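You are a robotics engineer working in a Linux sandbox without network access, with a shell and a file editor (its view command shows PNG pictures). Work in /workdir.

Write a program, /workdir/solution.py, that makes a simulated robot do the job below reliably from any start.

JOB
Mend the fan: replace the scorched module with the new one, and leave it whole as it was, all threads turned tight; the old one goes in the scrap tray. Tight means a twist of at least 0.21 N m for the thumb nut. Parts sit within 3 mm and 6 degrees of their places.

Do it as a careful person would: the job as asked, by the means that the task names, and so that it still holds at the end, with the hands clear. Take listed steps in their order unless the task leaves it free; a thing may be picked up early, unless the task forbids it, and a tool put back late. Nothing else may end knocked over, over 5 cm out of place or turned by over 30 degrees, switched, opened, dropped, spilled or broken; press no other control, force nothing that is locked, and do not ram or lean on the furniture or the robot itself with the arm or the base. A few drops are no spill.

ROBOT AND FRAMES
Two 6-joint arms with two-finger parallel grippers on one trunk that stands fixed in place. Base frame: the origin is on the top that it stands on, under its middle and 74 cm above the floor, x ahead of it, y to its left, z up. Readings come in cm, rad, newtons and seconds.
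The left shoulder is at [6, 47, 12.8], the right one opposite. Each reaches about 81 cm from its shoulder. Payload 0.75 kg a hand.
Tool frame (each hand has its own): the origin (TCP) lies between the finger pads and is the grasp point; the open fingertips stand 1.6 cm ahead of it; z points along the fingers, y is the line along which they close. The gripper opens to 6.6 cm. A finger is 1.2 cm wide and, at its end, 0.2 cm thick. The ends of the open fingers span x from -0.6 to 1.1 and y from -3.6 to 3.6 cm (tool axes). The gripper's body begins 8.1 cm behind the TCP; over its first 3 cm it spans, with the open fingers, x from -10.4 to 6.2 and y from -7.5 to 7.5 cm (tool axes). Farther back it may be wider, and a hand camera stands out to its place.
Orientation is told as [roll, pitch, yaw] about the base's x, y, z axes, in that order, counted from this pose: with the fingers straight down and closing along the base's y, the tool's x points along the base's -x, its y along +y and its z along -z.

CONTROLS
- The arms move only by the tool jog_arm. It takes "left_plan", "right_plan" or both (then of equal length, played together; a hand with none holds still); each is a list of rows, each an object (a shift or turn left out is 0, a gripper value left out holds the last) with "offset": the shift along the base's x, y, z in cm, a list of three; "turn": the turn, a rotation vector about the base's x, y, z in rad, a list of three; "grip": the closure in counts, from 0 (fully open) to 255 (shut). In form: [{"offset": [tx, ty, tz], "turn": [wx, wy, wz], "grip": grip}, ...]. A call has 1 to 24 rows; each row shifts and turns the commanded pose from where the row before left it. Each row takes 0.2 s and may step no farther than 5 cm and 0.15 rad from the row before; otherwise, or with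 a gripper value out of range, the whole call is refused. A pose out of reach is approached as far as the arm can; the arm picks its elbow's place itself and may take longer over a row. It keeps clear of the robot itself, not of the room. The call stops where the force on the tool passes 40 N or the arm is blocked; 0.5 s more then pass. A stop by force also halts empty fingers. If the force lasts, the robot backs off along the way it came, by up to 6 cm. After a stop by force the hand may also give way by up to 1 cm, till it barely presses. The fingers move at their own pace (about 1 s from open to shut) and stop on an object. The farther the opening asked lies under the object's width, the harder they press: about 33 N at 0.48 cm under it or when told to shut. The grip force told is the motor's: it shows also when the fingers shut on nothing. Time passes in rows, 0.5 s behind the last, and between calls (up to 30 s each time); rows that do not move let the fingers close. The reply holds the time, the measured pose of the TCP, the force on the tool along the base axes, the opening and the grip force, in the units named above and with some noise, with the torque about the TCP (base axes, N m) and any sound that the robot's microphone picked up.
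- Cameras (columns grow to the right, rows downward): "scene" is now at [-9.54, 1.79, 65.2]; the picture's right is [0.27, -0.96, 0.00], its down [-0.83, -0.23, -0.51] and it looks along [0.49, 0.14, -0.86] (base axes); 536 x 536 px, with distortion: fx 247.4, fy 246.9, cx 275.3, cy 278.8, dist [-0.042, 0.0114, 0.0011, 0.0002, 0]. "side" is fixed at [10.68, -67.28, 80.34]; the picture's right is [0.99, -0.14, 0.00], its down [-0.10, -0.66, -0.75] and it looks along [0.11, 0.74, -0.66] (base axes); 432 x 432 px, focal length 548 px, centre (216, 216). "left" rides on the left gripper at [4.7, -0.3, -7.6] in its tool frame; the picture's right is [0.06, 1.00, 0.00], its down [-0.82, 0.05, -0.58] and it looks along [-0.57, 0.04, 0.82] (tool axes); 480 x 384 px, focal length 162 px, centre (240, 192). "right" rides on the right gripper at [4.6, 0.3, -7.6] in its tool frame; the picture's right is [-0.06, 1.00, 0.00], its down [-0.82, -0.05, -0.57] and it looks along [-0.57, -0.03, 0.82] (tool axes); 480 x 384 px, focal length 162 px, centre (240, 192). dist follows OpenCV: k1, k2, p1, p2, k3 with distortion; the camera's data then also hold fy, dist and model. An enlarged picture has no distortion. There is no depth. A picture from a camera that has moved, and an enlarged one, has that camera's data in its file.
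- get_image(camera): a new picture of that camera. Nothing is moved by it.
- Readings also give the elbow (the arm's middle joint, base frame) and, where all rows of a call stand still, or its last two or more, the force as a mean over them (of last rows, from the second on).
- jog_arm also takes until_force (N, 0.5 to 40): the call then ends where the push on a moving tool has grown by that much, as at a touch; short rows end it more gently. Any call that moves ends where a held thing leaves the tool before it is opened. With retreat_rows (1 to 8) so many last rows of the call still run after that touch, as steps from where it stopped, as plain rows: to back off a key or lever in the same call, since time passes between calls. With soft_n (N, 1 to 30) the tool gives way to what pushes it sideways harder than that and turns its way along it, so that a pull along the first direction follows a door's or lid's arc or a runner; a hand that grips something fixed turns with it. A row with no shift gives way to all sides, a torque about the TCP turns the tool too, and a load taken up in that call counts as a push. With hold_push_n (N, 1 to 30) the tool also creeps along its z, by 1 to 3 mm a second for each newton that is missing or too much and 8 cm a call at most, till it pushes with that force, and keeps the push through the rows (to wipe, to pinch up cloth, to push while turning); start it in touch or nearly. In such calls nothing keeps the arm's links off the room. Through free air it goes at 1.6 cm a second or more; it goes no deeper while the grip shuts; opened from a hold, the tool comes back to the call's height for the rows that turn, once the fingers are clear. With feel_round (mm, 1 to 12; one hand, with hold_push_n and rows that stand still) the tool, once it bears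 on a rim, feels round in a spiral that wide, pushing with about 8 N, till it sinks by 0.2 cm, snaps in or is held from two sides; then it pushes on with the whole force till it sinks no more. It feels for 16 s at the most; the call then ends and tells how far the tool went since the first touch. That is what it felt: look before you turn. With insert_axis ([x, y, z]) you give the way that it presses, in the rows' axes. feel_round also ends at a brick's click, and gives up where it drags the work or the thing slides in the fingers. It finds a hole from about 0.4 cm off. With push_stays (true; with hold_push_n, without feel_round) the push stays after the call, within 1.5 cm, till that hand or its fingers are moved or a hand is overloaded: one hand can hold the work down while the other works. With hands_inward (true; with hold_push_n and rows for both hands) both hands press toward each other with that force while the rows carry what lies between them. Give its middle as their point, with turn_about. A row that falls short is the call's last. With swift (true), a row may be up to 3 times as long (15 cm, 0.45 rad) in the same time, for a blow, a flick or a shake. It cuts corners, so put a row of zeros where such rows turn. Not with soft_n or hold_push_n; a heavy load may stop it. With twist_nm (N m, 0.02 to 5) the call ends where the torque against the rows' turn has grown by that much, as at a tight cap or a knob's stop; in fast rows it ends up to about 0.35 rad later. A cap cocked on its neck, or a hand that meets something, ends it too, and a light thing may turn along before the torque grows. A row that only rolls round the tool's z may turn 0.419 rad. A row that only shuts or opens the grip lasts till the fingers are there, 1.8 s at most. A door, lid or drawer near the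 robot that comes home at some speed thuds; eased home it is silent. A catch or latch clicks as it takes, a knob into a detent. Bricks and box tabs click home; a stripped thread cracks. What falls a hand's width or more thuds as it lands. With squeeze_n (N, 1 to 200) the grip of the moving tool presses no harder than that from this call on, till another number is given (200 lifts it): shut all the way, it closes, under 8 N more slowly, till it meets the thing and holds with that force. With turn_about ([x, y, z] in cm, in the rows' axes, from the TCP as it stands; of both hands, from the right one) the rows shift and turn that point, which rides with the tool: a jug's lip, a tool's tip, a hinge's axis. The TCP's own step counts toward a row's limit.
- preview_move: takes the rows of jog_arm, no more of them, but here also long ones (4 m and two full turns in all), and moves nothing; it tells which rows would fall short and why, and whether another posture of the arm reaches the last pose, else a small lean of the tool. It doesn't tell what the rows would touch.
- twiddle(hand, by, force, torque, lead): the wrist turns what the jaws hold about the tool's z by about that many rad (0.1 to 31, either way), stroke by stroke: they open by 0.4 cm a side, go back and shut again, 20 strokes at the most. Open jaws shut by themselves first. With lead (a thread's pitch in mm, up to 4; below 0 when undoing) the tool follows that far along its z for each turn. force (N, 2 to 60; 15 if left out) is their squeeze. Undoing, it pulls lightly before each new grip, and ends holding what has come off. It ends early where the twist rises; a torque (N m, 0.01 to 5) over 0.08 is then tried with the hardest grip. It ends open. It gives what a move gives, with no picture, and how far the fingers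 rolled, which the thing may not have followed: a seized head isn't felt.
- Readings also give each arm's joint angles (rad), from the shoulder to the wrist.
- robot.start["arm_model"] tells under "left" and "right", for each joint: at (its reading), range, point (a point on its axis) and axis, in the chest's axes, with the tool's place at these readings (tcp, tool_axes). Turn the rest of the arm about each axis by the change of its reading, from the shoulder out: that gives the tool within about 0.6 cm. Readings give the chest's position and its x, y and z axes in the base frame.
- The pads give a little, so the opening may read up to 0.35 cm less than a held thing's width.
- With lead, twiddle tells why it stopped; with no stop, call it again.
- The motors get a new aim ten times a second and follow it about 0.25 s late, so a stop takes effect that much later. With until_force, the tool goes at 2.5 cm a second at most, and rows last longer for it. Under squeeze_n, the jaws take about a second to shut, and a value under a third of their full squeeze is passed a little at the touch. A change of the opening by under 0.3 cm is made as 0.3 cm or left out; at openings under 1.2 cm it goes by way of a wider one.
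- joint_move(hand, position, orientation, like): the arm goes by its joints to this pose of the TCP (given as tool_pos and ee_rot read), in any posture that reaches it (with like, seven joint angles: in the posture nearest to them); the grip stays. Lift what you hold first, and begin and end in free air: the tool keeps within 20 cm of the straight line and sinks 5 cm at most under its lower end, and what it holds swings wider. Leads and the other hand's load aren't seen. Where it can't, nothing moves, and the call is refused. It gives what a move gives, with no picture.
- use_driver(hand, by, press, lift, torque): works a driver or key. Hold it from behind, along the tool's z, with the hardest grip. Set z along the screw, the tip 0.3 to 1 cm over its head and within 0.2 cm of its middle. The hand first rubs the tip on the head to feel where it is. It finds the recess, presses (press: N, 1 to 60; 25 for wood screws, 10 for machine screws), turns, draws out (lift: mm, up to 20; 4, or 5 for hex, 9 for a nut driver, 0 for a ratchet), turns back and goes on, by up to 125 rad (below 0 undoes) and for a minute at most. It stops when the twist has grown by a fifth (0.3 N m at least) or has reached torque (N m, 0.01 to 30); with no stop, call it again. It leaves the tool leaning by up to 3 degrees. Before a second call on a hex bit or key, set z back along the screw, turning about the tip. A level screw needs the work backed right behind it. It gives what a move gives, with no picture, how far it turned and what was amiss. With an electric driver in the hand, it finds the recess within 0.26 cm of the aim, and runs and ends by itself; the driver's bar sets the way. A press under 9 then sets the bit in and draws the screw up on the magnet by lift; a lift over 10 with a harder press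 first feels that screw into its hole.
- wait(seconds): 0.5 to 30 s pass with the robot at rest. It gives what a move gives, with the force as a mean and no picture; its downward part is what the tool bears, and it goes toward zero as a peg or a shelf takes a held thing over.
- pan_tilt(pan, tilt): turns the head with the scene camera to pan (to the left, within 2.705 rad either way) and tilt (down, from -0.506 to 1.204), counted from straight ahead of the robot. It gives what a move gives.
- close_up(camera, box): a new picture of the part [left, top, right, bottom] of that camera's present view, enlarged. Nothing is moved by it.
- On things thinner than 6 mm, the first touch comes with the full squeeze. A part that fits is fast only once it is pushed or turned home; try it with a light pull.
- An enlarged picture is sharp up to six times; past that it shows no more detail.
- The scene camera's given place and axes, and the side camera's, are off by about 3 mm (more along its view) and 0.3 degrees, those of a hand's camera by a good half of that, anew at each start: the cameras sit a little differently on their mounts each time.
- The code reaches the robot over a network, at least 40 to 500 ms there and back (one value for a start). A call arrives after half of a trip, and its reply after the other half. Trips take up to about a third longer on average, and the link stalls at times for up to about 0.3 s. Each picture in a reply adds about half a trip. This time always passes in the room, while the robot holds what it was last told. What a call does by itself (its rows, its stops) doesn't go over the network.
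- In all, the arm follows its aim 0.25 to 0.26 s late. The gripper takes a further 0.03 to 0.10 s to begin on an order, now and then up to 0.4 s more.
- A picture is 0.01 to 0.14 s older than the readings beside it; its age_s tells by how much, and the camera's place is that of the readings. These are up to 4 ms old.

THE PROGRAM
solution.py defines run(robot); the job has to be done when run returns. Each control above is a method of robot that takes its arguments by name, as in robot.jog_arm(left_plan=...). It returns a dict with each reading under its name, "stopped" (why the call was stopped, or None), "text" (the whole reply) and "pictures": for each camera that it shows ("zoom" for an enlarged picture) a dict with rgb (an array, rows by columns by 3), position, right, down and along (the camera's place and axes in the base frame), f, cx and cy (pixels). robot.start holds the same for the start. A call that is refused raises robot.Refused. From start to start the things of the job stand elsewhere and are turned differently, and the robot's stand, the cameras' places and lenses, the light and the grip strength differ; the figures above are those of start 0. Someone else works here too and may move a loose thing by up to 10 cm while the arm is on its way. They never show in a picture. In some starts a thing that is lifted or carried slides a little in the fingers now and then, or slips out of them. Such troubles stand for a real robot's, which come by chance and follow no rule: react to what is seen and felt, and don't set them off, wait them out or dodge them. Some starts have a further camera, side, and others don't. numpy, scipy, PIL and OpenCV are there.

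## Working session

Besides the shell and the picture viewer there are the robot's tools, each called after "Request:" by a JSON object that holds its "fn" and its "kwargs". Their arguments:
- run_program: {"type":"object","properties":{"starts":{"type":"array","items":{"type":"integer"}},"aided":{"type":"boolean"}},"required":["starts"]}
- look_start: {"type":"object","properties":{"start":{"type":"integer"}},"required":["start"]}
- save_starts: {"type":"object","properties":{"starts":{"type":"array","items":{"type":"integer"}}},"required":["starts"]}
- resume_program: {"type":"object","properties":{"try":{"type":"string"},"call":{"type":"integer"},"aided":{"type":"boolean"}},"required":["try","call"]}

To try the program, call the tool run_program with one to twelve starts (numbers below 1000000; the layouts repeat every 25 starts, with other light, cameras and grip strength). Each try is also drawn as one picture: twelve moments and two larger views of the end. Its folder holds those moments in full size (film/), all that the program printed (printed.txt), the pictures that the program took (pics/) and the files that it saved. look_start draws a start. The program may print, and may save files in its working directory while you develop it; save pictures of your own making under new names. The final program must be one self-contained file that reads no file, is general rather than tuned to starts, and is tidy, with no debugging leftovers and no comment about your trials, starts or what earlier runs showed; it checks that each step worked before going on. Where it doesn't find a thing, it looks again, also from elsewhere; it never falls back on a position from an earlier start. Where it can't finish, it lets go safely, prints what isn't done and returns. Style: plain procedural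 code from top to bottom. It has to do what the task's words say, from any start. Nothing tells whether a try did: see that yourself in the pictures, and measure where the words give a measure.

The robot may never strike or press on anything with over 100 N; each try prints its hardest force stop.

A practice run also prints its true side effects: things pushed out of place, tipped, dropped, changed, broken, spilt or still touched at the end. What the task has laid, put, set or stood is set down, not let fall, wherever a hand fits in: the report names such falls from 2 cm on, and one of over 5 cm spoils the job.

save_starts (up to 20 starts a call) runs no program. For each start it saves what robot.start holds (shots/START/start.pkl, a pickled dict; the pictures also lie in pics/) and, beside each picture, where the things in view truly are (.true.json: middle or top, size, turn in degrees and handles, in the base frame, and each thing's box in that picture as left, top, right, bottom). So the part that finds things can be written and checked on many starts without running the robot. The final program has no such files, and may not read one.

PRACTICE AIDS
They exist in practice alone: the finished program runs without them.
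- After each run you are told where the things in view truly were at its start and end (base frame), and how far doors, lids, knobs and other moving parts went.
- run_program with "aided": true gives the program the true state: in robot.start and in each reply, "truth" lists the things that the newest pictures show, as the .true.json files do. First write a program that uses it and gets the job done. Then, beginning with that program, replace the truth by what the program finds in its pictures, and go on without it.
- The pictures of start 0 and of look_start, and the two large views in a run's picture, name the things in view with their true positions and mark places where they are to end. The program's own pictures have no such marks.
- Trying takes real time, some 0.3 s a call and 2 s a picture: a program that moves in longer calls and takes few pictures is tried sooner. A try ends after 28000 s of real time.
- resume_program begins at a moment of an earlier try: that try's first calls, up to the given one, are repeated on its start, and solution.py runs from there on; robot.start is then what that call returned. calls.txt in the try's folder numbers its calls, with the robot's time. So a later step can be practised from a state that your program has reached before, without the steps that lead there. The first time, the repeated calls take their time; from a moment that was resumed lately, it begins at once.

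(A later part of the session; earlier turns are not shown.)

```bash
cd /workdir && sed -n 1,420p c_job.py
```

```text
# ---------------------------------------------------------------- moving about

TRAVEL_HEIGHT, REST_HEIGHT = 18.5, 31.0
ROLL_LIMIT = 2.9
EASY_REACH, LOW_REACH = 49.0, 55.0
TOUCH = 7.5
SLANT, ASKEW = 0.73, 0.4


def from_shoulder(hand, point):
    """The distance and the direction of a point from a shoulder, seen from above."""
    way = point[..., :2] - state[hand]["points"][0, :2]
    return np.linalg.norm(way, axis=-1), np.arctan2(way[..., 1], way[..., 0])


def wrist_twist(hand):
    """How far the wrist is turned from the middle of its range, counter-clockwise as seen from above."""
    return wrap(read(hand, "ee_rot")[2] - from_shoulder(hand, read(hand, "tool_pos"))[1])


def hand_for(place, preferred):
    """The preferred hand if it reaches a place, or else the nearer one."""
    return min(HANDS, key=lambda hand: (max(from_shoulder(hand, place)[0], LOW_REACH), hand != preferred))


def highest(hand, position, axes):
    """The position, lowered as far as needed for the arm to reach it with some ease, and the joint angles about there."""
    spare = spin(from_shoulder(hand, position)[1]) @ [0.5, 0.0, 0.8]
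    for sink in np.arange(0.0, max(position[2] - 14.5, 0.1), 0.5):
        q = inverse(hand, position + spare - sink * UP, axes)
        if q is not None:
            return position - sink * UP, q
    raise Mishap(f"the {hand} arm cannot reach {np.round(position, 1)}")


def pose_for(hand, place, height, turn, lean=0.0):
    """The pose that brings the held part, or else the grasp point, to a height over a place and a turn against it."""
    hold = state[hand]["held"]["hold"] if state[hand]["held"] else np.zeros(6)
    yaw = spin(place[3] + turn - hold[3])
    position = place[:3] + height * UP - yaw @ hold[:3]
    wanted = axes = yaw @ matrix([hold[4], hold[5] + lean, 0.0]) @ FINGERS_DOWN
    for _ in range(3):
        axes = matrix(-wrist_axes(hand, highest(hand, position, axes)[1]) @ state[hand]["wrist_error"]) @ wanted
    return position, axes


def travel(hand, position, axes, within=0.06):
    """Go to a pose, with the other hand out of the way; unless it is close by, the way leads over everything on the table."""
    clear_off("right" if hand == "left" else "left")
    here, here_axes = tool_pose(hand)
    if np.hypot(*(position - here)[:2]) > 1.2 or np.linalg.norm(rotvec(axes @ here_axes.T)) > 0.3:
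        height = max(TRAVEL_HEIGHT, here[2], position[2])
        if height > here[2] + 0.5:
            move(hand, highest(hand, np.r_[here[:2], height], here_axes)[0], here_axes)
        move(hand, highest(hand, np.r_[position[:2], height], axes)[0], axes)
    settle(hand, highest(hand, position, axes)[0], axes, within)


def clear_off(hand):
    """Raise a hand and take it to its side, out of the head's view."""
    position, axes = tool_pose(hand)
    rest = np.r_[state[hand]["points"][0, :2] * [1.0, 0.86] + [23.0, 0.0], REST_HEIGHT]
    if np.linalg.norm(position - rest) < 9.0:
        return
    if position[2] < REST_HEIGHT - 1.0:
        raised = np.r_[position[:2], REST_HEIGHT]
        if inverse(hand, raised + 4 * UP, axes) is None:
            move(hand, highest(hand, np.r_[position[:2], max(position[2], TRAVEL_HEIGHT)], axes)[0], axes)
            raised, axes, _ = forward(hand, joints(hand) - [0.0, 0.22, 0.0, 0.0, 0.0, 0.0])
        move(hand, raised, axes)
    move(hand, rest, FINGERS_DOWN, 3.0)


def lower(hand, position, axes, step):
    """Go straight down to a pose in small steps, until something is in the way. Returns the height still missing."""
    stalls = 0
    for _ in range(60):
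        z = read(hand, "tool_pos")[2]
        way = min(z - position[2], step)
        if way < 0.1:
            break
        move(hand, np.r_[position[:2], z - way], axes)
        stalls = stalls + 1 if z - read(hand, "tool_pos")[2] < 0.4 * way else 0
        push = read(hand, "contact_force")[2]
        if push + 2.2 * stalls > TOUCH:
            press(hand, min(3.0 - push, 0.0))
            break
    return read(hand, "tool_pos")[2] - position[2]


def lift(hand, position, axes, step):
    """Go straight up to a pose in small steps."""
    for _ in range(30):
        z = read(hand, "tool_pos")[2]
        if z > position[2] - 0.1:
            return
        move(hand, np.r_[position[:2], min(z + step, position[2])], axes)
    raise Mishap("the hand is held down")


def set_grip(hand, opening):
    play(hand, [{"grip": int(255 * (1 - min(opening / FULL_OPENING, 1)))}])


def roll(hand, angle, step, **options):
    """Turn the tool about its own axis, counter-clockwise as seen from above."""
    count = int(abs(angle) / step) + 1
    return play(hand, [{"turn": (state[hand]["aim"][1][:, 2] * -angle / count).tolist()}] * count, **options)


# ---------------------------------------------------------------- finding things

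WIDE_AREAS = np.array([[18.0, 17.0, 0.0], [22.0, -15.0, 0.0], [35.0, 30.0, 0.0], [5.0, 30.0, 0.0]])
SMALL_AREAS = np.array([[26.0, 12.0, 0.0], [10.0, 18.0, 0.0], [28.0, 32.0, 0.0], [26.0, -12.0, 0.0], [10.0, -18.0, 0.0]])


def new_site(name, shape, look, score, place=None):
    """A thing on the table: its shape, its look from afar, the contrast score that it has to reach and its place."""
    return {"name": name, "shape": shape, "look": look, "score": score, "place": place, "home": None}


def overhead_view(middle, reach):
    """A picture of a part of the table from a hand held high over it."""
    hand = hand_for(middle, state["worker"])
    distance, direction = from_shoulder(hand, middle)
    position = middle + spin(direction) @ [np.clip(distance, 22.0, 42.0) - distance, 0.0, REST_HEIGHT]
    travel(hand, position, spin(direction) @ FINGERS_DOWN, 1.0)
    return without_paper(hand_view(hand, NUT, np.r_[middle, 0.0], reach))


def guesses(site):
    """Places within reach where a thing seems to be, view after view: around its last place, then all over the table."""
    shape, last = site["look"], site["place"]
    searches = [(table_view, middle, 30.0) for middle in WIDE_AREAS] + [(overhead_view, middle, 13.0) for middle in SMALL_AREAS]
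    if last is not None:
        searches = [(viewer, np.r_[last[:2], 0.0], 13.0) for viewer in (table_view, overhead_view)] + searches
    for viewer, middle, reach in searches:
        for hand in HANDS:
            clear_off(hand)
        view = viewer(middle, reach + 4.0)
        found = [match(view, shape, place, 0.6, 0.1, 0.0) for place in candidates(view, shape, middle, reach)]
        for _, (place, *_), score in sorted(found, key=lambda each: -each[2]):
            nearest = min(from_shoulder(hand, place)[0] for hand in HANDS)
            if score > site["score"] and np.hypot(*place[:2]) > 6.0 and 14.0 < nearest < LOW_REACH + 1.5:
                yield place if last is None else np.r_[place[:3], last[3] + wrap(place[3] - last[3], 2 * np.pi / shape["folds"])]
    raise Mishap(f"the {site['name']} is not to be seen")


def observe(hand, site, reach, lean=0.002):
    """Measure a thing with a hand's camera. Returns its place and the tilt of the tool, or None if it is not there."""
    view = hand_view(hand, site["shape"], site["place"], reach + 1.2)
    values, score, share = fit(view, site["shape"], np.r_[site["place"], 0.0, 0.0], np.array([5.0, 5.0, 0.5, 0.3, lean, lean]),
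                               reach, 0.1 + 0.06 * reach, 0.4 + 7 * lean)
    return values if share > 0.48 and score + min(share, 0.75) > site["score"] + 0.55 else None


def hover(hand, place):
    """Go over a place at travelling height with the wrist straight, or stop a little short of it if it is far out."""
    distance, direction = from_shoulder(hand, place)
    short = spin(direction)[:2, 0] * max(distance - EASY_REACH - 2.0, 0.0)
    travel(hand, *pose_for(hand, np.r_[place[:2] - short, 0.0, direction], TRAVEL_HEIGHT, 0.0), 0.3)


def look_down(hand, site, reach):
    """Measure a thing from travelling height."""
    hover(hand, site["place"])
    return observe(hand, site, reach, 0.01 if state[hand]["calibrated"] else 0.1)


def seek(site):
    """Look for a thing until a hand's camera bears a guess out."""
    for place in guesses(site):
        values = look_down(hand_for(place, state["worker"]), dict(site, place=place), 3.0)
        if values is not None:
            site["place"] = site["home"] = values[:4]
            return


def check_hold(hand):
    """Measure where the held part lies in the hand; it may have slid down. Returns whether it has been made out."""
    part = state[hand]["held"]
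    view = hand_view(hand, part["shape"], part["hold"], 1.4, in_hand=True)
    for slide in (0.0, 0.6, 1.2, 1.8):
        values, _, share = fit(view, part["shape"], part["hold"] - [0.0, 0.0, slide, 0.0, 0.0, 0.0],
                               np.array([0.5, 0.1, 0.5, 0.03, 0.003, 0.05]), 0.8, 0.0, 0.13)
        if share > 0.65:
            part["hold"] = values
            return True
    return False


def obstacles(site):
    """Points on top of the head's post and of the things that lie around a site."""
    points = [np.c_[circle(2.3, 12), np.full(13, REST_HEIGHT)]]
    for other in [state["fan"], state["tray"]] + [part["site"] for part in state["parts"]]:
        if other is not None and other is not site and other["place"] is not None:
            ridges = [np.linspace([*low[:2], high[2]], high, 9) for low, high in other["shape"]["blocks"]]
            points.append(placed(np.vstack([line["points"] for line in other["shape"]["outlines"]] + ridges), other["place"]))
    return np.vstack(points)


def awkwardness(hand, site, turns):
    """For each turn of the hand down at a site: how far it twists the wrist, and how near the hand comes to other things."""
    held = state[hand]["held"]
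    yaws = site["place"][3] + np.array(turns) - (held["hold"][3] if held else 0.0)
    twists = np.abs(wrap(yaws - from_shoulder(hand, site["place"])[1]))
    around = obstacles(site) - site["place"][:3] - 2.0 * UP
    gaps = np.array([min(np.maximum(low - points, points - high).max(axis=1).min() for low, high in HAND_BODY)
                     for points in (around @ spin(yaw) for yaw in yaws)])
    return 100 * (twists > ROLL_LIMIT) + twists + 5 * np.maximum(1.5 - gaps, 0.0)


def line_up(hand, site, heights, turns, lean=0.002, level=0, extra_cost=0.0):
    """Come down over a site, correcting by the hand's camera at each of the heights; it is sought anew if it has gone.

    Returns the turn chosen and the tilt of the tool as it was last seen.
    """
    turn, searches = None, 0
    for _ in range(14):
        if turn is None:
            turn = turns[np.argmin(awkwardness(hand, site, turns) + extra_cost)]
        travel(hand, *pose_for(hand, site["place"], heights[level], turn), 0.06 if level == len(heights) - 1 else 0.15)
        if state[hand]["held"] and not check_hold(hand):
            raise Mishap(f"the {state[hand]['held']['name']} lies askew in the fingers")
        values = observe(hand, site, 1.0 if level else 3.0, lean)
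        shift = np.inf if values is None else np.hypot(*(values[:2] - site["place"][:2]))
        if values is not None:
            site.update(place=values[:4], home=values[:4] if site["home"] is None else site["home"])
        elif level == 0:
            searches += 1
            if searches > 2:
                break
            seek(site)
        if shift > 0.7:
            level, turn = 0, None
        elif level < len(heights) - 1:
            level += 1
        else:
            return turn, values[4:]
    raise Mishap(f"the hand does not come into line with the {site['name']}")


def free_spot(part, hands, nearest=21.0):
    """A place on the bare table with room for a part, within the reach of these hands."""
    for hand in HANDS:
        clear_off(hand)
    fan, pitch, cells = state["fan"]["place"], 0.5, 80
    middle = np.r_[fan[:2] + np.mean([state[hand]["points"][0, :2] for hand in hands], axis=0), 0.0] / 2
    view = table_view(middle, cells * pitch)
    grey, warm = (flatten(view, view[channel], middle, 0.0, cells, pitch) for channel in ("grey", "warm"))
    bare = ((np.hypot(*np.gradient(grey)) + np.hypot(*np.gradient(warm)) < 0.06)
            & (np.abs(grey - np.nanmedian(grey)) < 0.6) & (np.abs(warm - np.nanmedian(warm)) < 0.1))
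    room, headroom = (distance_transform_edt(np.pad(mask, 1))[1:-1, 1:-1] * pitch for mask in (bare, np.isfinite(grey)))
    spots = middle[:2] + np.dstack(np.meshgrid(*[np.arange(-cells, cells + 1) * pitch] * 2))
    to_fan, direction = np.linalg.norm(spots - fan[:2], axis=2), from_shoulder(hands[0], spots)[1]
    margins = [headroom - 9, to_fan - 7 - part["span"], np.linalg.norm(spots, axis=2) - 7 - part["span"], spots[..., 0] + 5]
    for hand in hands:
        margins += [from_shoulder(hand, spots)[0] - nearest, LOW_REACH - 2 - from_shoulder(hand, spots)[0]]
    rows, columns = np.indices(room.shape)
    for x, y, radius in part["room"]:
        shift = (x + 1j * y) * np.exp(1j * direction) / pitch
        margins.append(map_coordinates(room, [rows + shift.imag, columns + shift.real], order=1) - radius)
    margin = np.min(margins, axis=0)
    merit = np.minimum(margin, 2.5) - 0.06 * np.abs(to_fan - 24) + 0.06 * np.minimum(headroom, 18)
    best = np.unravel_index(np.argmax(merit), margin.shape)
    if margin[best] < -1.0:
        raise Mishap(f"there is no room on the table for the {part['name']}")
    return np.r_[spots[best], 0.0, direction[best]]


# ---------------------------------------------------------------- calibration

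def calibrate(hand, site):
    """Find how the camera sits on the hand, from the fingertips, and how the hand leans, from a thing that stands level."""
    arm = state[hand]
    height = max(line["points"][:, 2].max() for line in site["shape"]["outlines"]) / 2 + 10.5
    set_grip(hand, FULL_OPENING)
    for twist in () if arm["calibrated"] else (0.0, 0.7, -0.7, 1.4, -1.4, 2.1):
        turn = from_shoulder(hand, site["place"])[1] + twist - site["place"][3]
        travel(hand, *pose_for(hand, site["place"], 20.0, turn), 0.5)
        view = dict(hand_view(hand, FINGERTIPS, np.zeros(4), 0.9, in_hand=True), hand=None)
        values, _, share = fit(view, FINGERTIPS, np.zeros(6), np.array([0.3, 0.3, 0.3, 0.01, 1.0, 1.0]), 0.7, 0.0, 0.13)
        if share > 0.85:
            arm["mount"] = (arm["mount"][0] - FINGERS_DOWN @ values[:3], arm["mount"][1])
            break
    _, tilt = line_up(hand, site, [height + 3.0], [0.0, np.pi], lean=0.1)
    arm["wrist_error"] += np.linalg.solve(wrist_axes(hand, joints(hand)), [*tilt, 0.0])
    for _ in range(3):
        rolls, readings = [], []
        for quarter in (0.0, np.pi / 2, np.pi):
            turn, tilt = line_up(hand, site, [height], quarter + np.array([0.0, -0.5, 0.5]), lean=0.02)
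            rolls.append([1.0, np.exp(1j * (site["place"][3] + turn))])
            readings.append([complex(*site["place"][:2]), complex(*tilt)])
        (steady, turning), misfit = np.linalg.lstsq(rolls, readings, rcond=None)[:2]
        if misfit[0] < 0.15 ** 2 and misfit[1] < 0.012 ** 2 and abs(turning[0]) < 0.3:
            arm["wrist_error"] += np.linalg.solve(wrist_axes(hand, joints(hand)), [steady[1].real, steady[1].imag, 0.0])
            skew = FINGERS_DOWN @ matrix([turning[1].real, turning[1].imag, 0.0]) @ FINGERS_DOWN
            eye, axes = arm["mount"]
            arm["mount"] = (skew @ eye - FINGERS_DOWN @ [turning[0].real, turning[0].imag, 0.0], axes @ skew.T)
            break
    arm["calibrated"] = True


# ---------------------------------------------------------------- handling parts

def describe_parts():
    """The thumb nut, the head, the scorched module and the new one.

    ways: for each way that a part can lie, right way up first, its shape and the width and height at which it is gripped
    look: its shape as seen from afar
    stud_seat: the height at which it comes to rest on the stud
    grip_turns: the turns of the hand against it that leave the fingers room on the fan
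    span, room: how far the hand with it juts out, and the discs (x, y, radius) that it needs on the table
    face, smooth: lines across its top, and the most that the brightness changes along them unless it is upturned
    middle, depth: the height of its middle lying and on edge, and how far behind that the grasp point is when it is turned over
    """
    disc, blades = [(0.0, 0.0, 4.5)], [(x, -5.0, 2.8) for x in (-6.5, -3.0, 0.0, 3.0, 6.5)]
    nut = dict(name="thumb nut", look=LOOSE_NUT, stud_seat=NUT_ON_TIP, grip_turns=np.arange(4) * np.pi / 2,
               ways=[dict(shape=NUT, width=2.95, grasp_height=2.1), dict(shape=UPTURNED_NUT, width=2.95, grasp_height=1.75)],
               span=7.0, room=disc, face=NUT_FACE, smooth=0.14, middle=(0.79, 1.5), depth=1.2)
    head = dict(name="fan head", look=LOOSE_HEAD, stud_seat=HEAD_SEAT, grip_turns=np.array([np.pi / 2, -np.pi / 2]),
                ways=[dict(shape=HEAD, width=5.35, grasp_height=4.0), dict(shape=UPTURNED_HEAD, width=4.35, grasp_height=4.6)],
                span=9.0, room=[(0.0, 0.0, 5.5)] + blades, face=HEAD_FACE, smooth=0.3, middle=(2.22, 2.2), depth=0.8)
    modules = [dict(name=name, look=shape, stud_seat=MODULE_SEAT, grip_turns=np.array([0.0, np.pi]),
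                    ways=[dict(shape=shape, width=4.35, grasp_height=1.25)], span=6.0, room=disc)
               for name, shape in (("scorched module", OLD_MODULE), ("new module", NEW_MODULE))]
    return [dict(part, **part["ways"][0], site=None, seat=0.0, last=None, tried=[]) for part in [nut, head] + modules]


def site_for(part, place):
    return new_site(part["name"], part["shape"], part["look"], 0.55, place)


def record(part, site, seat=0.0):
    """Note at which site and height a part lies, and what the fan looks like then."""
    fan = state["fan"]
    part.update(site=site, seat=seat)
    layers = sorted(((each["shape"], each["seat"]) for each in state["parts"] if each["site"] is fan), key=lambda layer: layer[1])
    fan["shape"] = fan["look"] = stack((FOOT, 0.0), *(layers[1:] or layers))


def grasp(hand, part, height):
    """Shut the fingers on a part whose underside lies this far below the grasp point."""
    set_grip(hand, 0.0)
    if not grips(hand, part):
        raise Mishap(f"the fingers have missed the {part['name']}")
    part["hold"] = np.array([0.0, 0.0, -height, 0.0, 0.0, 0.0])
    state[hand]["held"] = part


def let_go(hand):
    part, state[hand]["held"] = state[hand]["held"], None
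    if part:
        part["last"] = np.r_[read(hand, "tool_pos")[:2], 0.0, 0.0]
    set_grip(hand, read(hand, "grip_width") + 1.6)


def take(hand, part):
    """Grip a part where it lies and raise it straight up, clear of the stud if it is on it.

    A flat part is gripped as deep as the fingertips can go beside it. A grip that has failed is not the first choice again.
    """
    site, seat, fan, folds = part["site"], part["seat"], state["fan"], part["shape"]["folds"]
    turns = part["grip_turns"] if site is fan or folds == 1 else np.arange(folds) * 2 * np.pi / folds
    cost = 2.0 * np.array([part["tried"].count(turn) for turn in turns]) + (awkwardness(hand, fan, turns) if folds == 1 else 0.0)
    part["tried"].append(turns[np.argmin(awkwardness(hand, site, turns) + cost)])
    if site is not fan:
        part.update(site=None, last=site["place"])
    set_grip(hand, part["width"] + 1.8)
    spare = max(FINGER_LENGTH + 0.4 - part["grasp_height"], 0.0)
    height = seat + part["grasp_height"] + spare
    turn, _ = line_up(hand, site, [max(height + 7.0, 15.0), height + 2.6, height], turns, 0.01, extra_cost=cost)
    position, axes = pose_for(hand, site["place"], height, turn)
    settle(hand, position, axes)
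    if spare:
        lower(hand, position - spare * UP, axes, 0.2)
    grasp(hand, part, read(hand, "tool_pos")[2] - site["place"][2] - seat)
    part["hold"][3], part["tried"] = wrap(-turn, 2 * np.pi / folds), []
    record(part, None)
    lift(hand, position + (STUD_TOP - seat + 0.8 if site is fan else 1.5) * UP, axes, 0.5)


def lies_at(hand, part, place):
    """Whether the hand's camera sees a part at this place."""
    values = observe(hand, dict(site_for(part, place), score=0.4), 1.0)
    return values is not None and np.hypot(*(values[:2] - place[:2])) < 0.8 and abs(values[2] - place[2]) < 0.45


def set_down(hand, place):
    """Lower the held part at a place until it rests there, let go and see that it lies there."""
    part = state[hand]["held"]
    travel(hand, *pose_for(hand, place, 4.0, 0.0), 0.2)
    check_hold(hand)
    position, axes = pose_for(hand, place, 0.0, 0.0)
    lower(hand, position + 1.0 * UP, axes, 0.6)
    if not 0.1 < lower(hand, position - 1.5 * UP, axes, 0.25) < 2.8:
        raise Mishap(f"the {part['name']} does not come to rest on the table")
    let_go(hand)
    place = np.r_[place[:2], read(hand, "tool_pos")[2] - max(-part["hold"][2], FINGER_LENGTH), place[3]]
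    lift(hand, position + 3.5 * UP, axes, 1.2)
    if not lies_at(hand, part, place):
        raise Mishap(f"the {part['name']} does not lie where it was put")
    record(part, site_for(part, place))


def put_on_stud(hand):
    """Lower the held part over the stud's tip, trying all round if it does not go on, and let go of it on its seat."""
    part, fan = state[hand]["held"], state["fan"]
    depth = STUD_TOP - part["stud_seat"]
    turns = [0.0] if part["shape"]["folds"] == 1 else part["grip_turns"]
    for count, aside in enumerate(np.vstack([np.zeros((2, 2)), circle(0.2, 6)[1:]])):
        turns = [line_up(hand, fan, STUD_TOP + np.array([2.0, 0.6]), turns, level=min(count, 1))[0]]
        tip, axes = pose_for(hand, fan["place"] + [*aside, 0.0, 0.0], STUD_TOP, turns[0])
        settle(hand, tip + 0.6 * UP, axes, 0.04)
        if lower(hand, tip - min(depth, 0.8) * UP, axes, 0.2) < min(depth, 0.8) / 2 + 0.05:
            lower(hand, tip - (depth - 1.6) * UP, axes, 0.4)
            if 0.3 < lower(hand, tip - (depth + 0.8) * UP, axes, 0.2) < 1.25:
                break
```

```bash
cd /workdir && sed -n 420,771p c_job.py
```

```text
                break
        lift(hand, tip + 0.6 * UP, axes, 0.4)
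    else:
        raise Mishap(f"the {part['name']} does not go onto the stud")
    let_go(hand)
    lift(hand, read(hand, "tool_pos") + 2.6 * UP, axes, 0.9)
    if not lies_at(hand, part, fan["place"] + [0.0, 0.0, part["stud_seat"], 0.0]):
        raise Mishap(f"the {part['name']} does not sit on the stud")
    record(part, fan, part["stud_seat"])


# ---------------------------------------------------------------- parts that have slipped

def pointing_at(hand, aim, back, turn, lean):
    """The pose in which the hand, turned against a place and leaning toward its own x axis, points at it from so far back."""
    return pose_for(hand, aim + back * np.r_[spin(aim[3] + turn) @ [np.sin(lean), 0.0, np.cos(lean)], 0.0], 0.0, turn, lean)


def roll_over(hand, part, place, lean, before, after):
    """Grip a part about its middle, roll the hand by half a turn and put it down. Before and after are its middle's heights."""
    position, axes = pointing_at(hand, place + np.r_[before * UP, 0.0], part["depth"], 0.0, lean)
    set_grip(hand, part["width"] + 2.4)
    travel(hand, position - 5.0 * axes[:, 2], axes, 0.3)
    settle(hand, position + 0.5 * UP, axes, 0.1)
    lower(hand, position, axes, 0.2)
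    grasp(hand, part, 0.0)
    move(hand, position + 9.0 * UP, axes, 1.0)
    position, axes = pointing_at(hand, place + np.r_[after * UP, 0.0], part["depth"], np.pi, -1.1 * lean)
    move(hand, position + 9.0 * UP, axes)
    settle(hand, position + 2.0 * UP, axes, 0.1)
    lower(hand, position - 1.0 * UP, axes, 0.2)
    let_go(hand)
    move(hand, read(hand, "tool_pos") - 7.0 * axes[:, 2], axes, 0.8)


def turn_upright(hand, part):
    """Carry an upturned part to where the hand has room to lean, stand it on edge there, turn it about and lay it down again."""
    strip = [(-x * np.cos(ASKEW), -x * np.sin(ASKEW), 4.0) for x in (5.0, 9.0, 13.0, 16.0)]
    spot = free_spot(dict(part, room=[(0.0, 0.0, 5.0)] + strip, span=13.0), [hand], 28.0)
    take(hand, part)
    set_down(hand, spot + [0.0, 0.0, 0.0, ASKEW - np.pi / 2])
    site = part["site"]
    overhead, (flat, on_edge) = site["place"], part["middle"]
    part.update(part["ways"][0], site=None, last=overhead)
    set_grip(hand, FULL_OPENING)
    for back in (10.0, 5.0):
        travel(hand, *pointing_at(hand, np.r_[site["place"][:3] + flat * UP, overhead[3]], back, -np.pi / 2, SLANT), 0.15)
        values = observe(hand, site, 2.0, 0.02)
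        if values is None:
            raise Mishap(f"the {part['name']} is not where it was put")
        site["place"] = values[:4]
    slanted = np.r_[site["place"][:3], overhead[3] - np.pi / 2]
    roll_over(hand, part, slanted, SLANT, flat, on_edge)
    roll_over(hand, dict(part, width=2 * flat), overhead, 0.0, on_edge, on_edge)
    roll_over(hand, part, slanted, SLANT, on_edge, flat)
    locate(part)


def free_hands():
    """Put down what the hands still hold, open them and raise them."""
    for hand in HANDS:
        part, (position, axes) = state[hand]["held"], tool_pose(hand)
        carrying = part and grips(hand, part)
        if carrying and part["site"]:
            lower(hand, position - 1.5 * UP, axes, 0.25)
        if not carrying or part["site"]:
            let_go(hand)
        if position[2] < TRAVEL_HEIGHT:
            lift(hand, highest(hand, np.r_[position[:2], TRAVEL_HEIGHT], axes)[0], axes, 0.8)
        if state[hand]["held"]:
            set_down(hand, free_spot(part, [hand]))
        set_grip(hand, FULL_OPENING)


def pick_off(hand, nut):
    """If the nut has come to lean on the stud, grip it across its slope and put it on the table. Returns whether it was there."""
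    spot = free_spot(nut, [hand])
    perch = state["fan"]["place"] + [0.0, 0.0, NUT_SEAT - 0.2, 0.0]
    hover(hand, perch)
    _, (place, *_), score = match(hand_view(hand, NUT, perch, 3.0), NUT, perch, 2.4, 0.0, 0.0)
    if score < 0.5:
        return False
    direction = from_shoulder(hand, place)[1]
    place[3] = direction + wrap(np.arctan2(place[1] - perch[1], place[0] - perch[0]) - direction, np.pi)
    position, axes = pose_for(hand, place, nut["grasp_height"] + 0.2, 0.0)
    set_grip(hand, nut["width"] + 2.0)
    travel(hand, position + 3.0 * UP, axes, 0.15)
    settle(hand, position, axes, 0.1)
    grasp(hand, nut, nut["grasp_height"] + 0.2)
    lift(hand, position + 2.0 * UP, axes, 0.5)
    set_down(hand, spot)
    return True


def shows_top(hand, part, place):
    """Whether a part lies right way up: its top is smooth where its underside has a step."""
    if "face" not in part:
        return True
    view = hand_view(hand, part["shape"], place, 1.2)
    profiles = sample(cv2.GaussianBlur(view["grey"], (0, 0), 1.0), project(view, placed(part["face"], place)))
    return np.median(np.ptp(profiles, axis=1)) < part["smooth"]


def locate(part):
    """Find a part that has left the hand: it has dropped onto the stud or beside it, or lies on the table, either way up."""
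    fan = state["fan"]
    part.update(part["ways"][0])
    seated = fan["place"] + [0.0, 0.0, part["stud_seat"], 0.0]
    if np.hypot(*(part["last"] - seated)[:2]) < 3.0:
        values = look_down(state["worker"], dict(site_for(part, seated), score=0.4), 2.0)
        if values is not None and np.linalg.norm(values[:3] - seated[:3]) < 0.55:
            return record(part, fan, part["stud_seat"])
        if values is not None:
            return record(part, dict(site_for(part, values[:4]), score=0.4))
        if part["shape"] is NUT and pick_off(state["worker"], part):
            return
    for place in guesses(site_for(part, part["last"])):
        hand = hand_for(place, state["worker"])
        for way in part["ways"]:
            part.update(way)
            values = look_down(hand, dict(site_for(part, place), score=0.92), 3.0)
            if values is not None and (way is not part["ways"][0] or shows_top(hand, part, values[:4])):
                return record(part, site_for(part, values[:4]))


# ---------------------------------------------------------------- the thumb nut

STROKE = 5.4
PITCH = 0.1
TIGHT, WRIST_FRICTION = 0.21, 0.08


def grip_nut(hand, nut, twist):
    """Shut the fingers on the nut where it sits on the stud, with the wrist twisted so far from the middle of its range."""
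    fan, height = state["fan"], nut["seat"] + nut["grasp_height"]
    position, axes = tool_pose(hand)
    near = np.linalg.norm(fan["place"][:3] + height * UP - position) < 1.2
    if near:
        lift(hand, np.r_[position[:2], fan["place"][2] + height], axes, 0.4)
        roll(hand, twist - wrist_twist(hand), 0.41)
    else:
        set_grip(hand, nut["width"] + 1.6)
    for _ in range(3):
        yaw = fan["place"][3]
        turn = from_shoulder(hand, fan["place"])[1] + twist - yaw
        line_up(hand, fan, [height + 3.0, height], [turn], 0.01, int(near))
        if abs(fan["place"][3] - yaw) < 0.15:
            break
    settle(hand, *pose_for(hand, fan["place"], height, turn), 0.04)
    grasp(hand, nut, nut["grasp_height"])


def bear_down(hand, force):
    """Press the fan onto the table by its nut, so that it does not turn along. Returns the push that has been added."""
    added = 0.0
    for _ in range(4):
        missing = min(force - read(hand, "contact_force")[2], 10.0, force + 10.0 - added)
        if missing > 1.5:
            press(hand, missing)
            added += missing
    return added


def turn_nut(hand, nut, angle, step, force, **options):
    """Give the gripped nut one stroke. Returns whether the twist has ended it."""
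    start, added = wrist_twist(hand), bear_down(hand, force)
    stopped = roll(hand, angle, step, **options)
    if not stopped:
        press(hand, -added)
    record(nut, nut["site"], np.clip(nut["seat"] + PITCH * (wrist_twist(hand) - start) / (2 * np.pi), NUT_SEAT, NUT_ON_TIP))
    return stopped


def unscrew(hand, nut):
    """Undo the nut until it can be raised without the fan coming along. On the stud's tip it may lock against the turn."""
    fan = state["fan"]
    for count in range(16):
        grip_nut(hand, nut, -STROKE / 2)
        if nut["seat"] < NUT_ON_TIP:
            step, force = (0.1, 15.0) if nut["seat"] == NUT_SEAT else (0.3, 10.0)
            turn_nut(hand, nut, STROKE, step, force)
        elif count:
            turn_nut(hand, nut, STROKE, 0.11, 10.0, twist_nm=0.1)
        if nut["seat"] == NUT_ON_TIP:
            position, axes = tool_pose(hand)
            record(nut, None)
            lift(hand, position + 1.2 * UP, axes, 0.4)
            values = observe(hand, fan, 1.0)
            if values is not None and values[2] < fan["place"][2] + 0.5:
                return
            record(nut, fan, NUT_ON_TIP)
            lower(hand, position - 0.5 * UP, axes, 0.3)
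        let_go(hand)
    raise Mishap("the thumb nut does not come off")


def tighten(hand, nut):
    """Turn the nut in small steps, reading the twist after each. Returns the twist that the nut has taken.

    The readings hold the wrist's own friction too, and the fingers' if they slide down onto the head.
    """
    grip_nut(hand, nut, 0.3)
    height, added, twists = read(hand, "tool_pos")[2], bear_down(hand, 15.0), [0.0, 0.0]
    while len(twists) < 18 and np.mean(twists[-3:]) - WRIST_FRICTION < TIGHT + 0.09:
        roll(hand, -0.035, 0.02)
        twists.append(read(hand, "wrist_torque")[2])
    slid = read(hand, "tool_pos")[2] < height - 0.35
    press(hand, -added)
    let_go(hand)
    return 0.0 if slid else np.convolve(twists, np.ones(3) / 3).max() - WRIST_FRICTION


def screw_down(nut):
    """Run the nut down until it bears, then tighten it."""
    hand = state["worker"]
    for _ in range(16):
        grip_nut(hand, nut, STROKE / 2)
        bears = turn_nut(hand, nut, -STROKE, 0.11, 12.0, twist_nm=0.1)
        let_go(hand)
        twist = tighten(hand, nut) if bears else 0.0
        if twist > TIGHT + 0.03:
            print(f"The thumb nut is tightened with {twist:.2f} N m")
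            return
    raise Mishap("the thumb nut does not get tight")


def shift_fan(nut):
    """Carry the whole fan by its tight nut, just off the table, to the place where it was found or a little nearer to the arm."""
    fan, hand = state["fan"], state["worker"]
    distance, direction = from_shoulder(hand, fan["home"])
    goal = fan["home"] + np.r_[spin(direction)[:, 0] * np.clip(EASY_REACH - distance, -3.8, 0.0), 0.0]
    grip_nut(hand, nut, 0.0)
    start, turn = fan["place"], read(hand, "ee_rot")[2] - fan["place"][3]
    for share, height in ((0.25, 1.5), (0.6, 1.1), (1.0, 0.8)):
        fan["place"] = start + share * (goal - start) * [1.0, 1.0, 0.0, 1.0]
        position, axes = pose_for(hand, fan["place"], nut["seat"], turn)
        move(hand, position + height * UP, axes, 0.04)
    lower(hand, position - 1.0 * UP, axes, 0.25)
    let_go(hand)


# ---------------------------------------------------------------- the job

def survey(nut, rest):
    """Find the things, choose the hand that is to work on the fan, and draw the fan nearer if that hand hardly reaches it."""
    fan = state["fan"]
    for site in (fan, rest, state["tray"]):
        if site["place"] is None:
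            site["place"] = next(guesses(site))
    hand = state["worker"] = min(HANDS, key=lambda each: from_shoulder(each, fan["place"])[0])
    calibrate(hand, fan)
    if from_shoulder(hand, fan["place"])[0] > EASY_REACH + 2.5:
        shift_fan(nut)
        calibrate(hand, fan)


def has_arrived(part, goal):
    site = part["site"]
    if state["fan"] is site or state["fan"] is goal:
        return site is goal
    if goal is None:
        return site["place"][2] < 3.0
    return (np.abs((site["place"] - goal["place"])[:3] @ spin(goal["place"][3])) < [5.0, 3.5, 1.2]).all()


def bring(part, goal):
    """Bring a part onto the stud, into the tray or, with no goal, onto the table; one hand may pass it to the other there."""
    fan, worker = state["fan"], state["worker"]
    receiver = hand_for(goal["place"], worker) if goal is state["tray"] else worker
    for _ in range(5):
        if has_arrived(part, goal):
            return
        hand = worker if part["site"] is fan else hand_for(part["site"]["place"], receiver)
        if not state[hand]["calibrated"]:
            calibrate(hand, part["site"])
        if part["shape"] is not part["ways"][0]["shape"]:
            turn_upright(hand, part)
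            continue
        spot = free_spot(part, [receiver, hand]) if goal is None or hand != receiver else None
        if part["site"] is fan and part["shape"] is NUT:
            unscrew(hand, part)
        else:
            take(hand, part)
        if spot is not None:
            set_down(hand, spot)
        elif goal is fan:
            put_on_stud(hand)
        else:
            turn, _ = line_up(hand, goal, [12.0], [np.pi / 2, -np.pi / 2])
            set_down(hand, goal["place"] + [0.0, 0.0, TRAY_FLOOR + 0.3, turn])
    raise Mishap(f"the {part['name']} has not come to its place")


def inspect(nut):
    """Look the whole fan over from above, and stand it back in its place if the work has drawn it away."""
    fan, hand = state["fan"], state["worker"]
    for _ in range(3):
        line_up(hand, fan, [TRAVEL_HEIGHT], [0.0, np.pi], 0.01)
        if not lies_at(hand, nut, fan["place"] + [0.0, 0.0, NUT_SEAT, 0.0]):
            raise Mishap("the thumb nut does not sit down on the head")
        away = fan["place"] - fan["home"]
        if np.hypot(*away[:2]) < 4.3 and abs(away[3]) < 0.3:
            return
        shift_fan(nut)
    raise Mishap("the fan does not stand in its place")


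def recover():
    free_hands()
    for part in state["parts"]:
        if part["site"] is None:
            locate(part)


def persist(remedy, step, *arguments):
    """Do a step, starting it again after the remedy if something goes wrong. Returns whether it has been done."""
    for attempt in range(8):
        try:
            if attempt:
                remedy()
            step(*arguments)
            return True
        except (Mishap, ValueError) as reason:
            print(f"Trouble: {reason}")
    return False


def run(robot):
    set_up(robot)
    nut, head, old, new = describe_parts()
    fan = new_site("fan", FOOT, FOOT, 0.62)
    rest = new_site("new module", MODULE_ON_REST, MODULE_ON_REST, 0.65)
    tray = new_site("scrap tray", TRAY, TRAY, 0.47)
    state.update(fan=fan, tray=tray, parts=[nut, head, old, new], worker=HANDS[0])
    for part, site, seat in ((old, fan, MODULE_SEAT), (head, fan, HEAD_SEAT), (nut, fan, NUT_SEAT), (new, rest, REST_TOP)):
        record(part, site, seat)
    steps = [("find the things", survey, nut, rest),
             ("take the thumb nut off", bring, nut, None),
             ("take the head off", bring, head, None),
             ("put the scorched module in the tray", bring, old, tray),
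             ("put the new module on", bring, new, fan),
             ("put the head back", bring, head, fan),
             ("put the thumb nut back", bring, nut, fan),
             ("tighten the thumb nut", screw_down, nut),
             ("check the mended fan", inspect, nut)]
    while steps and persist(recover, *steps[0][1:]):
        steps.pop(0)
    if steps:
        print("Not done: " + "; ".join(step[0] for step in steps))
    persist(free_hands, free_hands)
    for hand in HANDS:
        persist(free_hands, clear_off, hand)
```

```bash
cd /workdir && sed -n 225,240p a_arm.py; cat dbg.py; cat exp_stud.py; cat exp_res.py; cat mk.sh; cat ed.py; cat sm.py; cat tq.sh; ls; ls tries | tail -40
```

```text
import pickle, time, os, traceback
np.set_printoptions(precision=2, suppress=True, linewidth=200)
TRUTH, FITS, D = {}, [], dict(n=0, depth=0)
OUT = open('trace.txt', 'w'); LOG = open('moves.txt', 'w')
def say(*a):
    print(f"{D['n']:4d} {state['reading']['t']:6.1f}", ' ' * D['depth'], *a, file=OUT, flush=True)
def tru(*names):
    return ' '.join(f"{n.split()[-1] if 'module' not in n else n[:3]}={TRUTH[n].get('centre')}/{TRUTH[n].get('yaw')}{'T%d' % TRUTH[n]['tilt'] if TRUTH[n].get('tilt', 0) > 3 else ''}" for n in names if n in TRUTH)
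ALL = ('stove fan foot', 'stove fan head', 'thumb nut', 'new module', 'scorched module')
_call = call
def call(name, **arguments):
    D['n'] += 1
    reply = _call(name, **arguments)
    for t in reply.get('truth') or []: TRUTH[t['name']] = t
    if 'left_tool_pos' in reply:
        h = 'right' if 'right_plan' in arguments else 'left'
        rows = arguments.get(h + '_plan', [])
        LOG.write(f"{D['n']} {reply['t']} {name} {len(rows)} d {np.sum([r.get('offset', [0,0,0]) for r in rows], axis=0)} p {read(h,'tool_pos')} q6 {read(h,'joint angles')[6]} F {read(h,'contact_force')} Tz {read(h,'wrist_torque')[2]} w {read(h,'grip_width')}\n"); LOG.flush()
    extra = [l for l in reply.get('text', '').split('\n') if not l.startswith(('left_', 'right_', 'chest', 'head pan', 't:'))]
    if 'out of reach' in reply.get('text', ''): say('SHORT', [l[:200] for l in extra if 'out of reach' in l])
    if reply.get('stopped'): say('STOP', name, reply['stopped'][:150])
    elif name == 'jog_arm' and 'sound' in reply.get('text', ''): say('SOUND', extra)
    return reply
_play = play
JL = []
def play(hand, rows, **o):
    ok = False
    try:
        r = _play(hand, rows, **o); ok = not r
        return r
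    finally:
        q = joints(hand)
        JL.append(dict(n=D['n'], hand=hand, ok=ok, q=q, aim=inverse(hand, *state[hand]['aim']), J=forward(hand, q)[2], F=read(hand, 'contact_force'), T=read(hand, 'wrist_torque'),
                       rows=len(rows), grip='grip' in rows[0], held=state[hand]['held'] and state[hand]['held']['name'], lean=state[hand]['lean'].copy(), t=state['reading']['t']))
_fit = fit
def fit(view, shape, prior, doubt, *a):
    values, score, share = _fit(view, shape, prior, doubt, *a)
    d = values - prior
    say(f"fit#{len(FITS)} {len(shape['outlines'])} at", values[:3], f"d(mm) {d[:3]*10} dyaw {np.degrees(d[3]):.1f} tilt {np.degrees(values[4:])} sc {score:.2f} sh {share:.2f}")
    v = {k: x for k, x in view.items() if k not in ('rgb', 'grey', 'warm')}
    if v.get('held'): v['held'] = dict(v['held'])
    FITS.append(dict(n=D['n'], view=v, shape=shape, prior=prior.copy(), doubt=doubt, args=a, values=values.copy(), score=score, share=share,
                     mount={h: state[h]['mount'] for h in HANDS}, truth=dict(TRUTH)))
    return values, score, share
def _wrap(name, show=None, enter=True):
    f = globals()[name]
    def g(*a, **k):
        if enter: say('>', name, *[x['name'] for x in a if isinstance(x, dict) and 'name' in x])
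        D['depth'] += 1
        try: r = f(*a, **k)
        finally: D['depth'] -= 1
        if show: say('<', name, show(r, *a))
        return r
    globals()[name] = g
def _pose(h): return f"tcp {read(h,'tool_pos')} F {read(h,'contact_force')} Tz {read(h,'wrist_torque')[2]}"
_guesses = guesses
def guesses(site):
    for p in _guesses(site):
        say('guess', site['name'], p, tru(*ALL) if site['place'] is not None else ''); yield p
_candidates = candidates
VIEWS = []
def candidates(view, shape, middle, reach):
    VIEWS.append(dict(n=D['n'], view={k: x for k, x in view.items() if k not in ('rgb', 'grey', 'warm', 'held')}, shape=shape, middle=middle, reach=reach, truth=dict(TRUTH), mount={h: state[h]['mount'] for h in HANDS}))
    say('search', view['hand'] or 'scene', middle[:2], reach)
    return _candidates(view, shape, middle, reach)
_roll = roll
def roll(hand, angle, step, **o):
    r = _roll(hand, angle, step, **o)
    if abs(angle) < 0.1: say(f"step {angle:.3f} q6 {joints(hand)[5]:.3f} Tz {read(hand,'wrist_torque')[2]} Fz {read(hand,'contact_force')[2]} z {read(hand,'tool_pos')[2]}", tru('stove fan foot', 'thumb nut'))
    return r
_wrap('bear_down', lambda r, h, f: f"{r:.1f} " + _pose(h), False)
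_wrap('free_spot', lambda r, *a: r, False)
_wrap('calibrate', lambda r, h, f: f"wrist {np.degrees(state[h]['wrist_error'])} mount {10*(state[h]['mount'][0]-state[h]['told_mount'][0])} {np.degrees(rotvec(state[h]['mount'][1].T@state[h]['told_mount'][1]))}")
_wrap('lower', lambda r, h, p, *a: f"left {r:.2f} side {10*(read(h,'tool_pos')-p)[:2]} " + _pose(h), False)
_wrap('lift', lambda r, h, p, *a: f"side {10*(read(h,'tool_pos')-p)[:2]} " + _pose(h), False)
_wrap('grasp', lambda r, h, p, *a: f"{p['name']} w {read(h,'grip_width')} " + _pose(h) + ' ' + tru('stove fan foot', 'thumb nut'), False)
_wrap('turn_nut', lambda r, h, n, *a: f"{r} q6 {joints(h)[5]:.2f} seat {n['seat']:.2f} " + _pose(h), False)
_wrap('lies_at', lambda r, *a: r, False)
_wrap('recover', lambda r, *a: tru(*ALL))
_wrap('tighten', lambda r, *a: f"{r} " + tru('stove fan foot', 'thumb nut'))
_wrap('shows_top', lambda r, *a: r, False)
for _n in ('pick_off', 'roll_over', 'locate', 'take', 'set_down', 'put_on_stud', 'unscrew', 'screw_down', 'shift_fan'): _wrap(_n, lambda r, *a: tru(*ALL))
def print(*a, _p=print, **k):
    _p(*a, **k)
    if not k: say('PRINT', *a)
_run = run
def run(robot):
    try: _run(robot)
    except Exception: print(traceback.format_exc()[-400:])
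    say('END', tru(*ALL))
    pickle.dump(VIEWS, open('views.pkl', 'wb')); pickle.dump(FITS, open('fits.pkl', 'wb')); pickle.dump(JL, open('joints.pkl', 'wb'))

NAMES = {'thumb nut': 'thumb nut', 'fan head': 'stove fan head', 'scorched module': 'scorched module', 'new module': 'new module'}
def experiment(part, count):
    fan, worker = state["fan"], state["worker"]
    rng = np.random.default_rng(int(1000 * abs(fan["place"][0])))
    def get():
        for k in range(4):
            hand = worker if part["site"] is fan else hand_for(part["site"]["place"], worker)
            if not state[hand]["calibrated"]: calibrate(hand, part["site"])
            if part["shape"] is not part["ways"][0]["shape"]:
                turn_upright(hand, part); continue
            spot = free_spot(part, [worker, hand]) if hand != worker else None
            unscrew(hand, part) if part["site"] is fan and part["shape"] is NUT else take(hand, part)
            if spot is None: return
            set_down(hand, spot)
    for k in range(count):
        if not persist(recover, get): return False
        a, r, h = rng.uniform(0, 6.3), rng.uniform(0.1, RMAX), rng.uniform(0.8, HMAX)
        turn = 0.0 if part["shape"]["folds"] == 1 else min(part["grip_turns"], key=lambda t: awkwardness(worker, fan, [t])[0])
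        travel(worker, *pose_for(worker, fan["place"] + [r * np.cos(a), r * np.sin(a), 0, 0], STUD_TOP + h, turn), 0.3)
        let_go(worker); call("wait", seconds=2); call("get_image", camera=worker); call("get_image", camera="scene")
        t, f = TRUTH[NAMES[part["name"]]], TRUTH["stove fan foot"]
        d = (np.array(t["centre"]) - f["centre"]) @ spin(np.radians(f["yaw"]))
        msg = f"drop {k} call {D['n']} r {r:.1f} h {h:.1f} -> {d[0]:.1f} {d[1]:.1f} z {t['centre'][2]} tilt {t.get('tilt', 0):.0f}"
        ok = False
        for attempt in range(2):
            try: recover(); ok = True; break
            except Mishap as e: print("  ", e)
        print(msg, "OK" if ok else "FAIL", "" if not ok else "fan" if part["site"] is fan else part["site"]["place"][:3])
        if not ok: return False
    return True
_bring = bring
def bring(part, goal):
    if part["name"] == WHICH:
        experiment(part, COUNT); raise KeyboardInterrupt
    _bring(part, goal)
_run2 = _run
def _run(robot):
    try: _run2(robot)
    except KeyboardInterrupt: pass

NAMES = {'thumb nut': 'thumb nut', 'fan head': 'stove fan head', 'scorched module': 'scorched module', 'new module': 'new module'}
_persist = persist
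def persist(remedy, step, *a):
    if step is not survey: raise KeyboardInterrupt
    for h in HANDS: clear_off(h)
    table_view(np.array([20., 25, 0]), 45)
    lost = []
    for part in state['parts'][:2]:
        t = TRUTH[NAMES[part['name']]]
        if t['centre'][2] < 6:
            record(part, None); part['last'] = np.r_[np.array(t['centre'][:2]) + [3, -2], 0, 0]; lost.append(part)
    step(*a)
    def work():
        for part in lost:
            for k in range(2):
                if part['shape'] is not part['ways'][0]['shape']: turn_upright(hand_for(part['site']['place'], state['worker']), part)
    recover()
    _persist(recover, work)
    for h in HANDS: clear_off(h)
    raise KeyboardInterrupt
_run2 = _run
def _run(robot):
    try: _run2(robot)
    except KeyboardInterrupt: pass
cat a_arm.py b_see.py c_job.py dbg.py > solution.py
def sub(fn, pairs):
    s=open(fn).read()
    for a,b in pairs:
        assert s.count(a)==1,(fn,s.count(a),a[:70])
        s=s.replace(a,b)
    open(fn,'w').write(s)
def between(fn,a,b,new):
    s=open(fn).read(); i=s.index(a); j=s.index(b,i)
    open(fn,'w').write(s[:i]+new+s[j:])
import sys,re,glob,numpy as np
for run in sorted(glob.glob(f'runs/{sys.argv[1]}_start*'),key=lambda r:int(r.split('start')[1])):
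    L=open(run+'/trace.txt').read().split('\n')
    tz=[float(re.search(r'Tz (\S+)',l)[1]) for l in L if 'step -0.035' in l][-3:]
    sh=[float(l.split()[-1]) for l in L if 'fit#' in l]
    F=max(float(re.search(r'F \[(.*?)\]',l)[1].split()[2]) for l in open(run+'/moves.txt'))
    print(run[5:],'tz %.2f'%np.mean(tz or [0]),'Fmax',F,'guess',sum('guess' in l for l in L),'short',sum('SHORT' in l for l in L),'low fits',sum(s<.6 for s in sh),'grasps',sum('< grasp' in l for l in L),'lowers',sum('< lower' in l for l in L),[l.split()[0] for l in L if 'PRINT' in l])
#!/bin/sh
# tq.sh RUN FROM TO grep-out part
W=250 ./tr.sh $1 $2 $3 "$4" | python -c "
import sys,re
keep='$5'.split(',')
for l in sys.stdin:
    for k in ('foot','head','nut','new','sco'):
        if k not in keep: l=re.sub(k+r'=\S* ?','',l)
    print(l.rstrip()[:150])"
a_arm.py
b_see.py
c_job.py
dbg.py
dropview.py
ed.py
exp.py
exp2.py
exp3.py
exp_drop.py
exp_res.py
exp_stud.py
kin0.py
lib0.py
lib1.py
mk.sh
mont.py
moves.txt
mv.sh
off.py
old
pics
plot.py
refit.py
runs
shots
show.py
sm.py
solution.py
start0
summ.py
t1.py
t10.py
t11.py
t12.py
t13.py
t14.py
t2.py
t3.py
t4.py
t5.py
t6.py
t7.py
t8.py
t9.py
tfind.py
tg.sh
tile.py
tq.sh
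tr.sh
trace.txt
ttray.py
v
vis0.pyls: cannot access 'tries': No such file or directory
```

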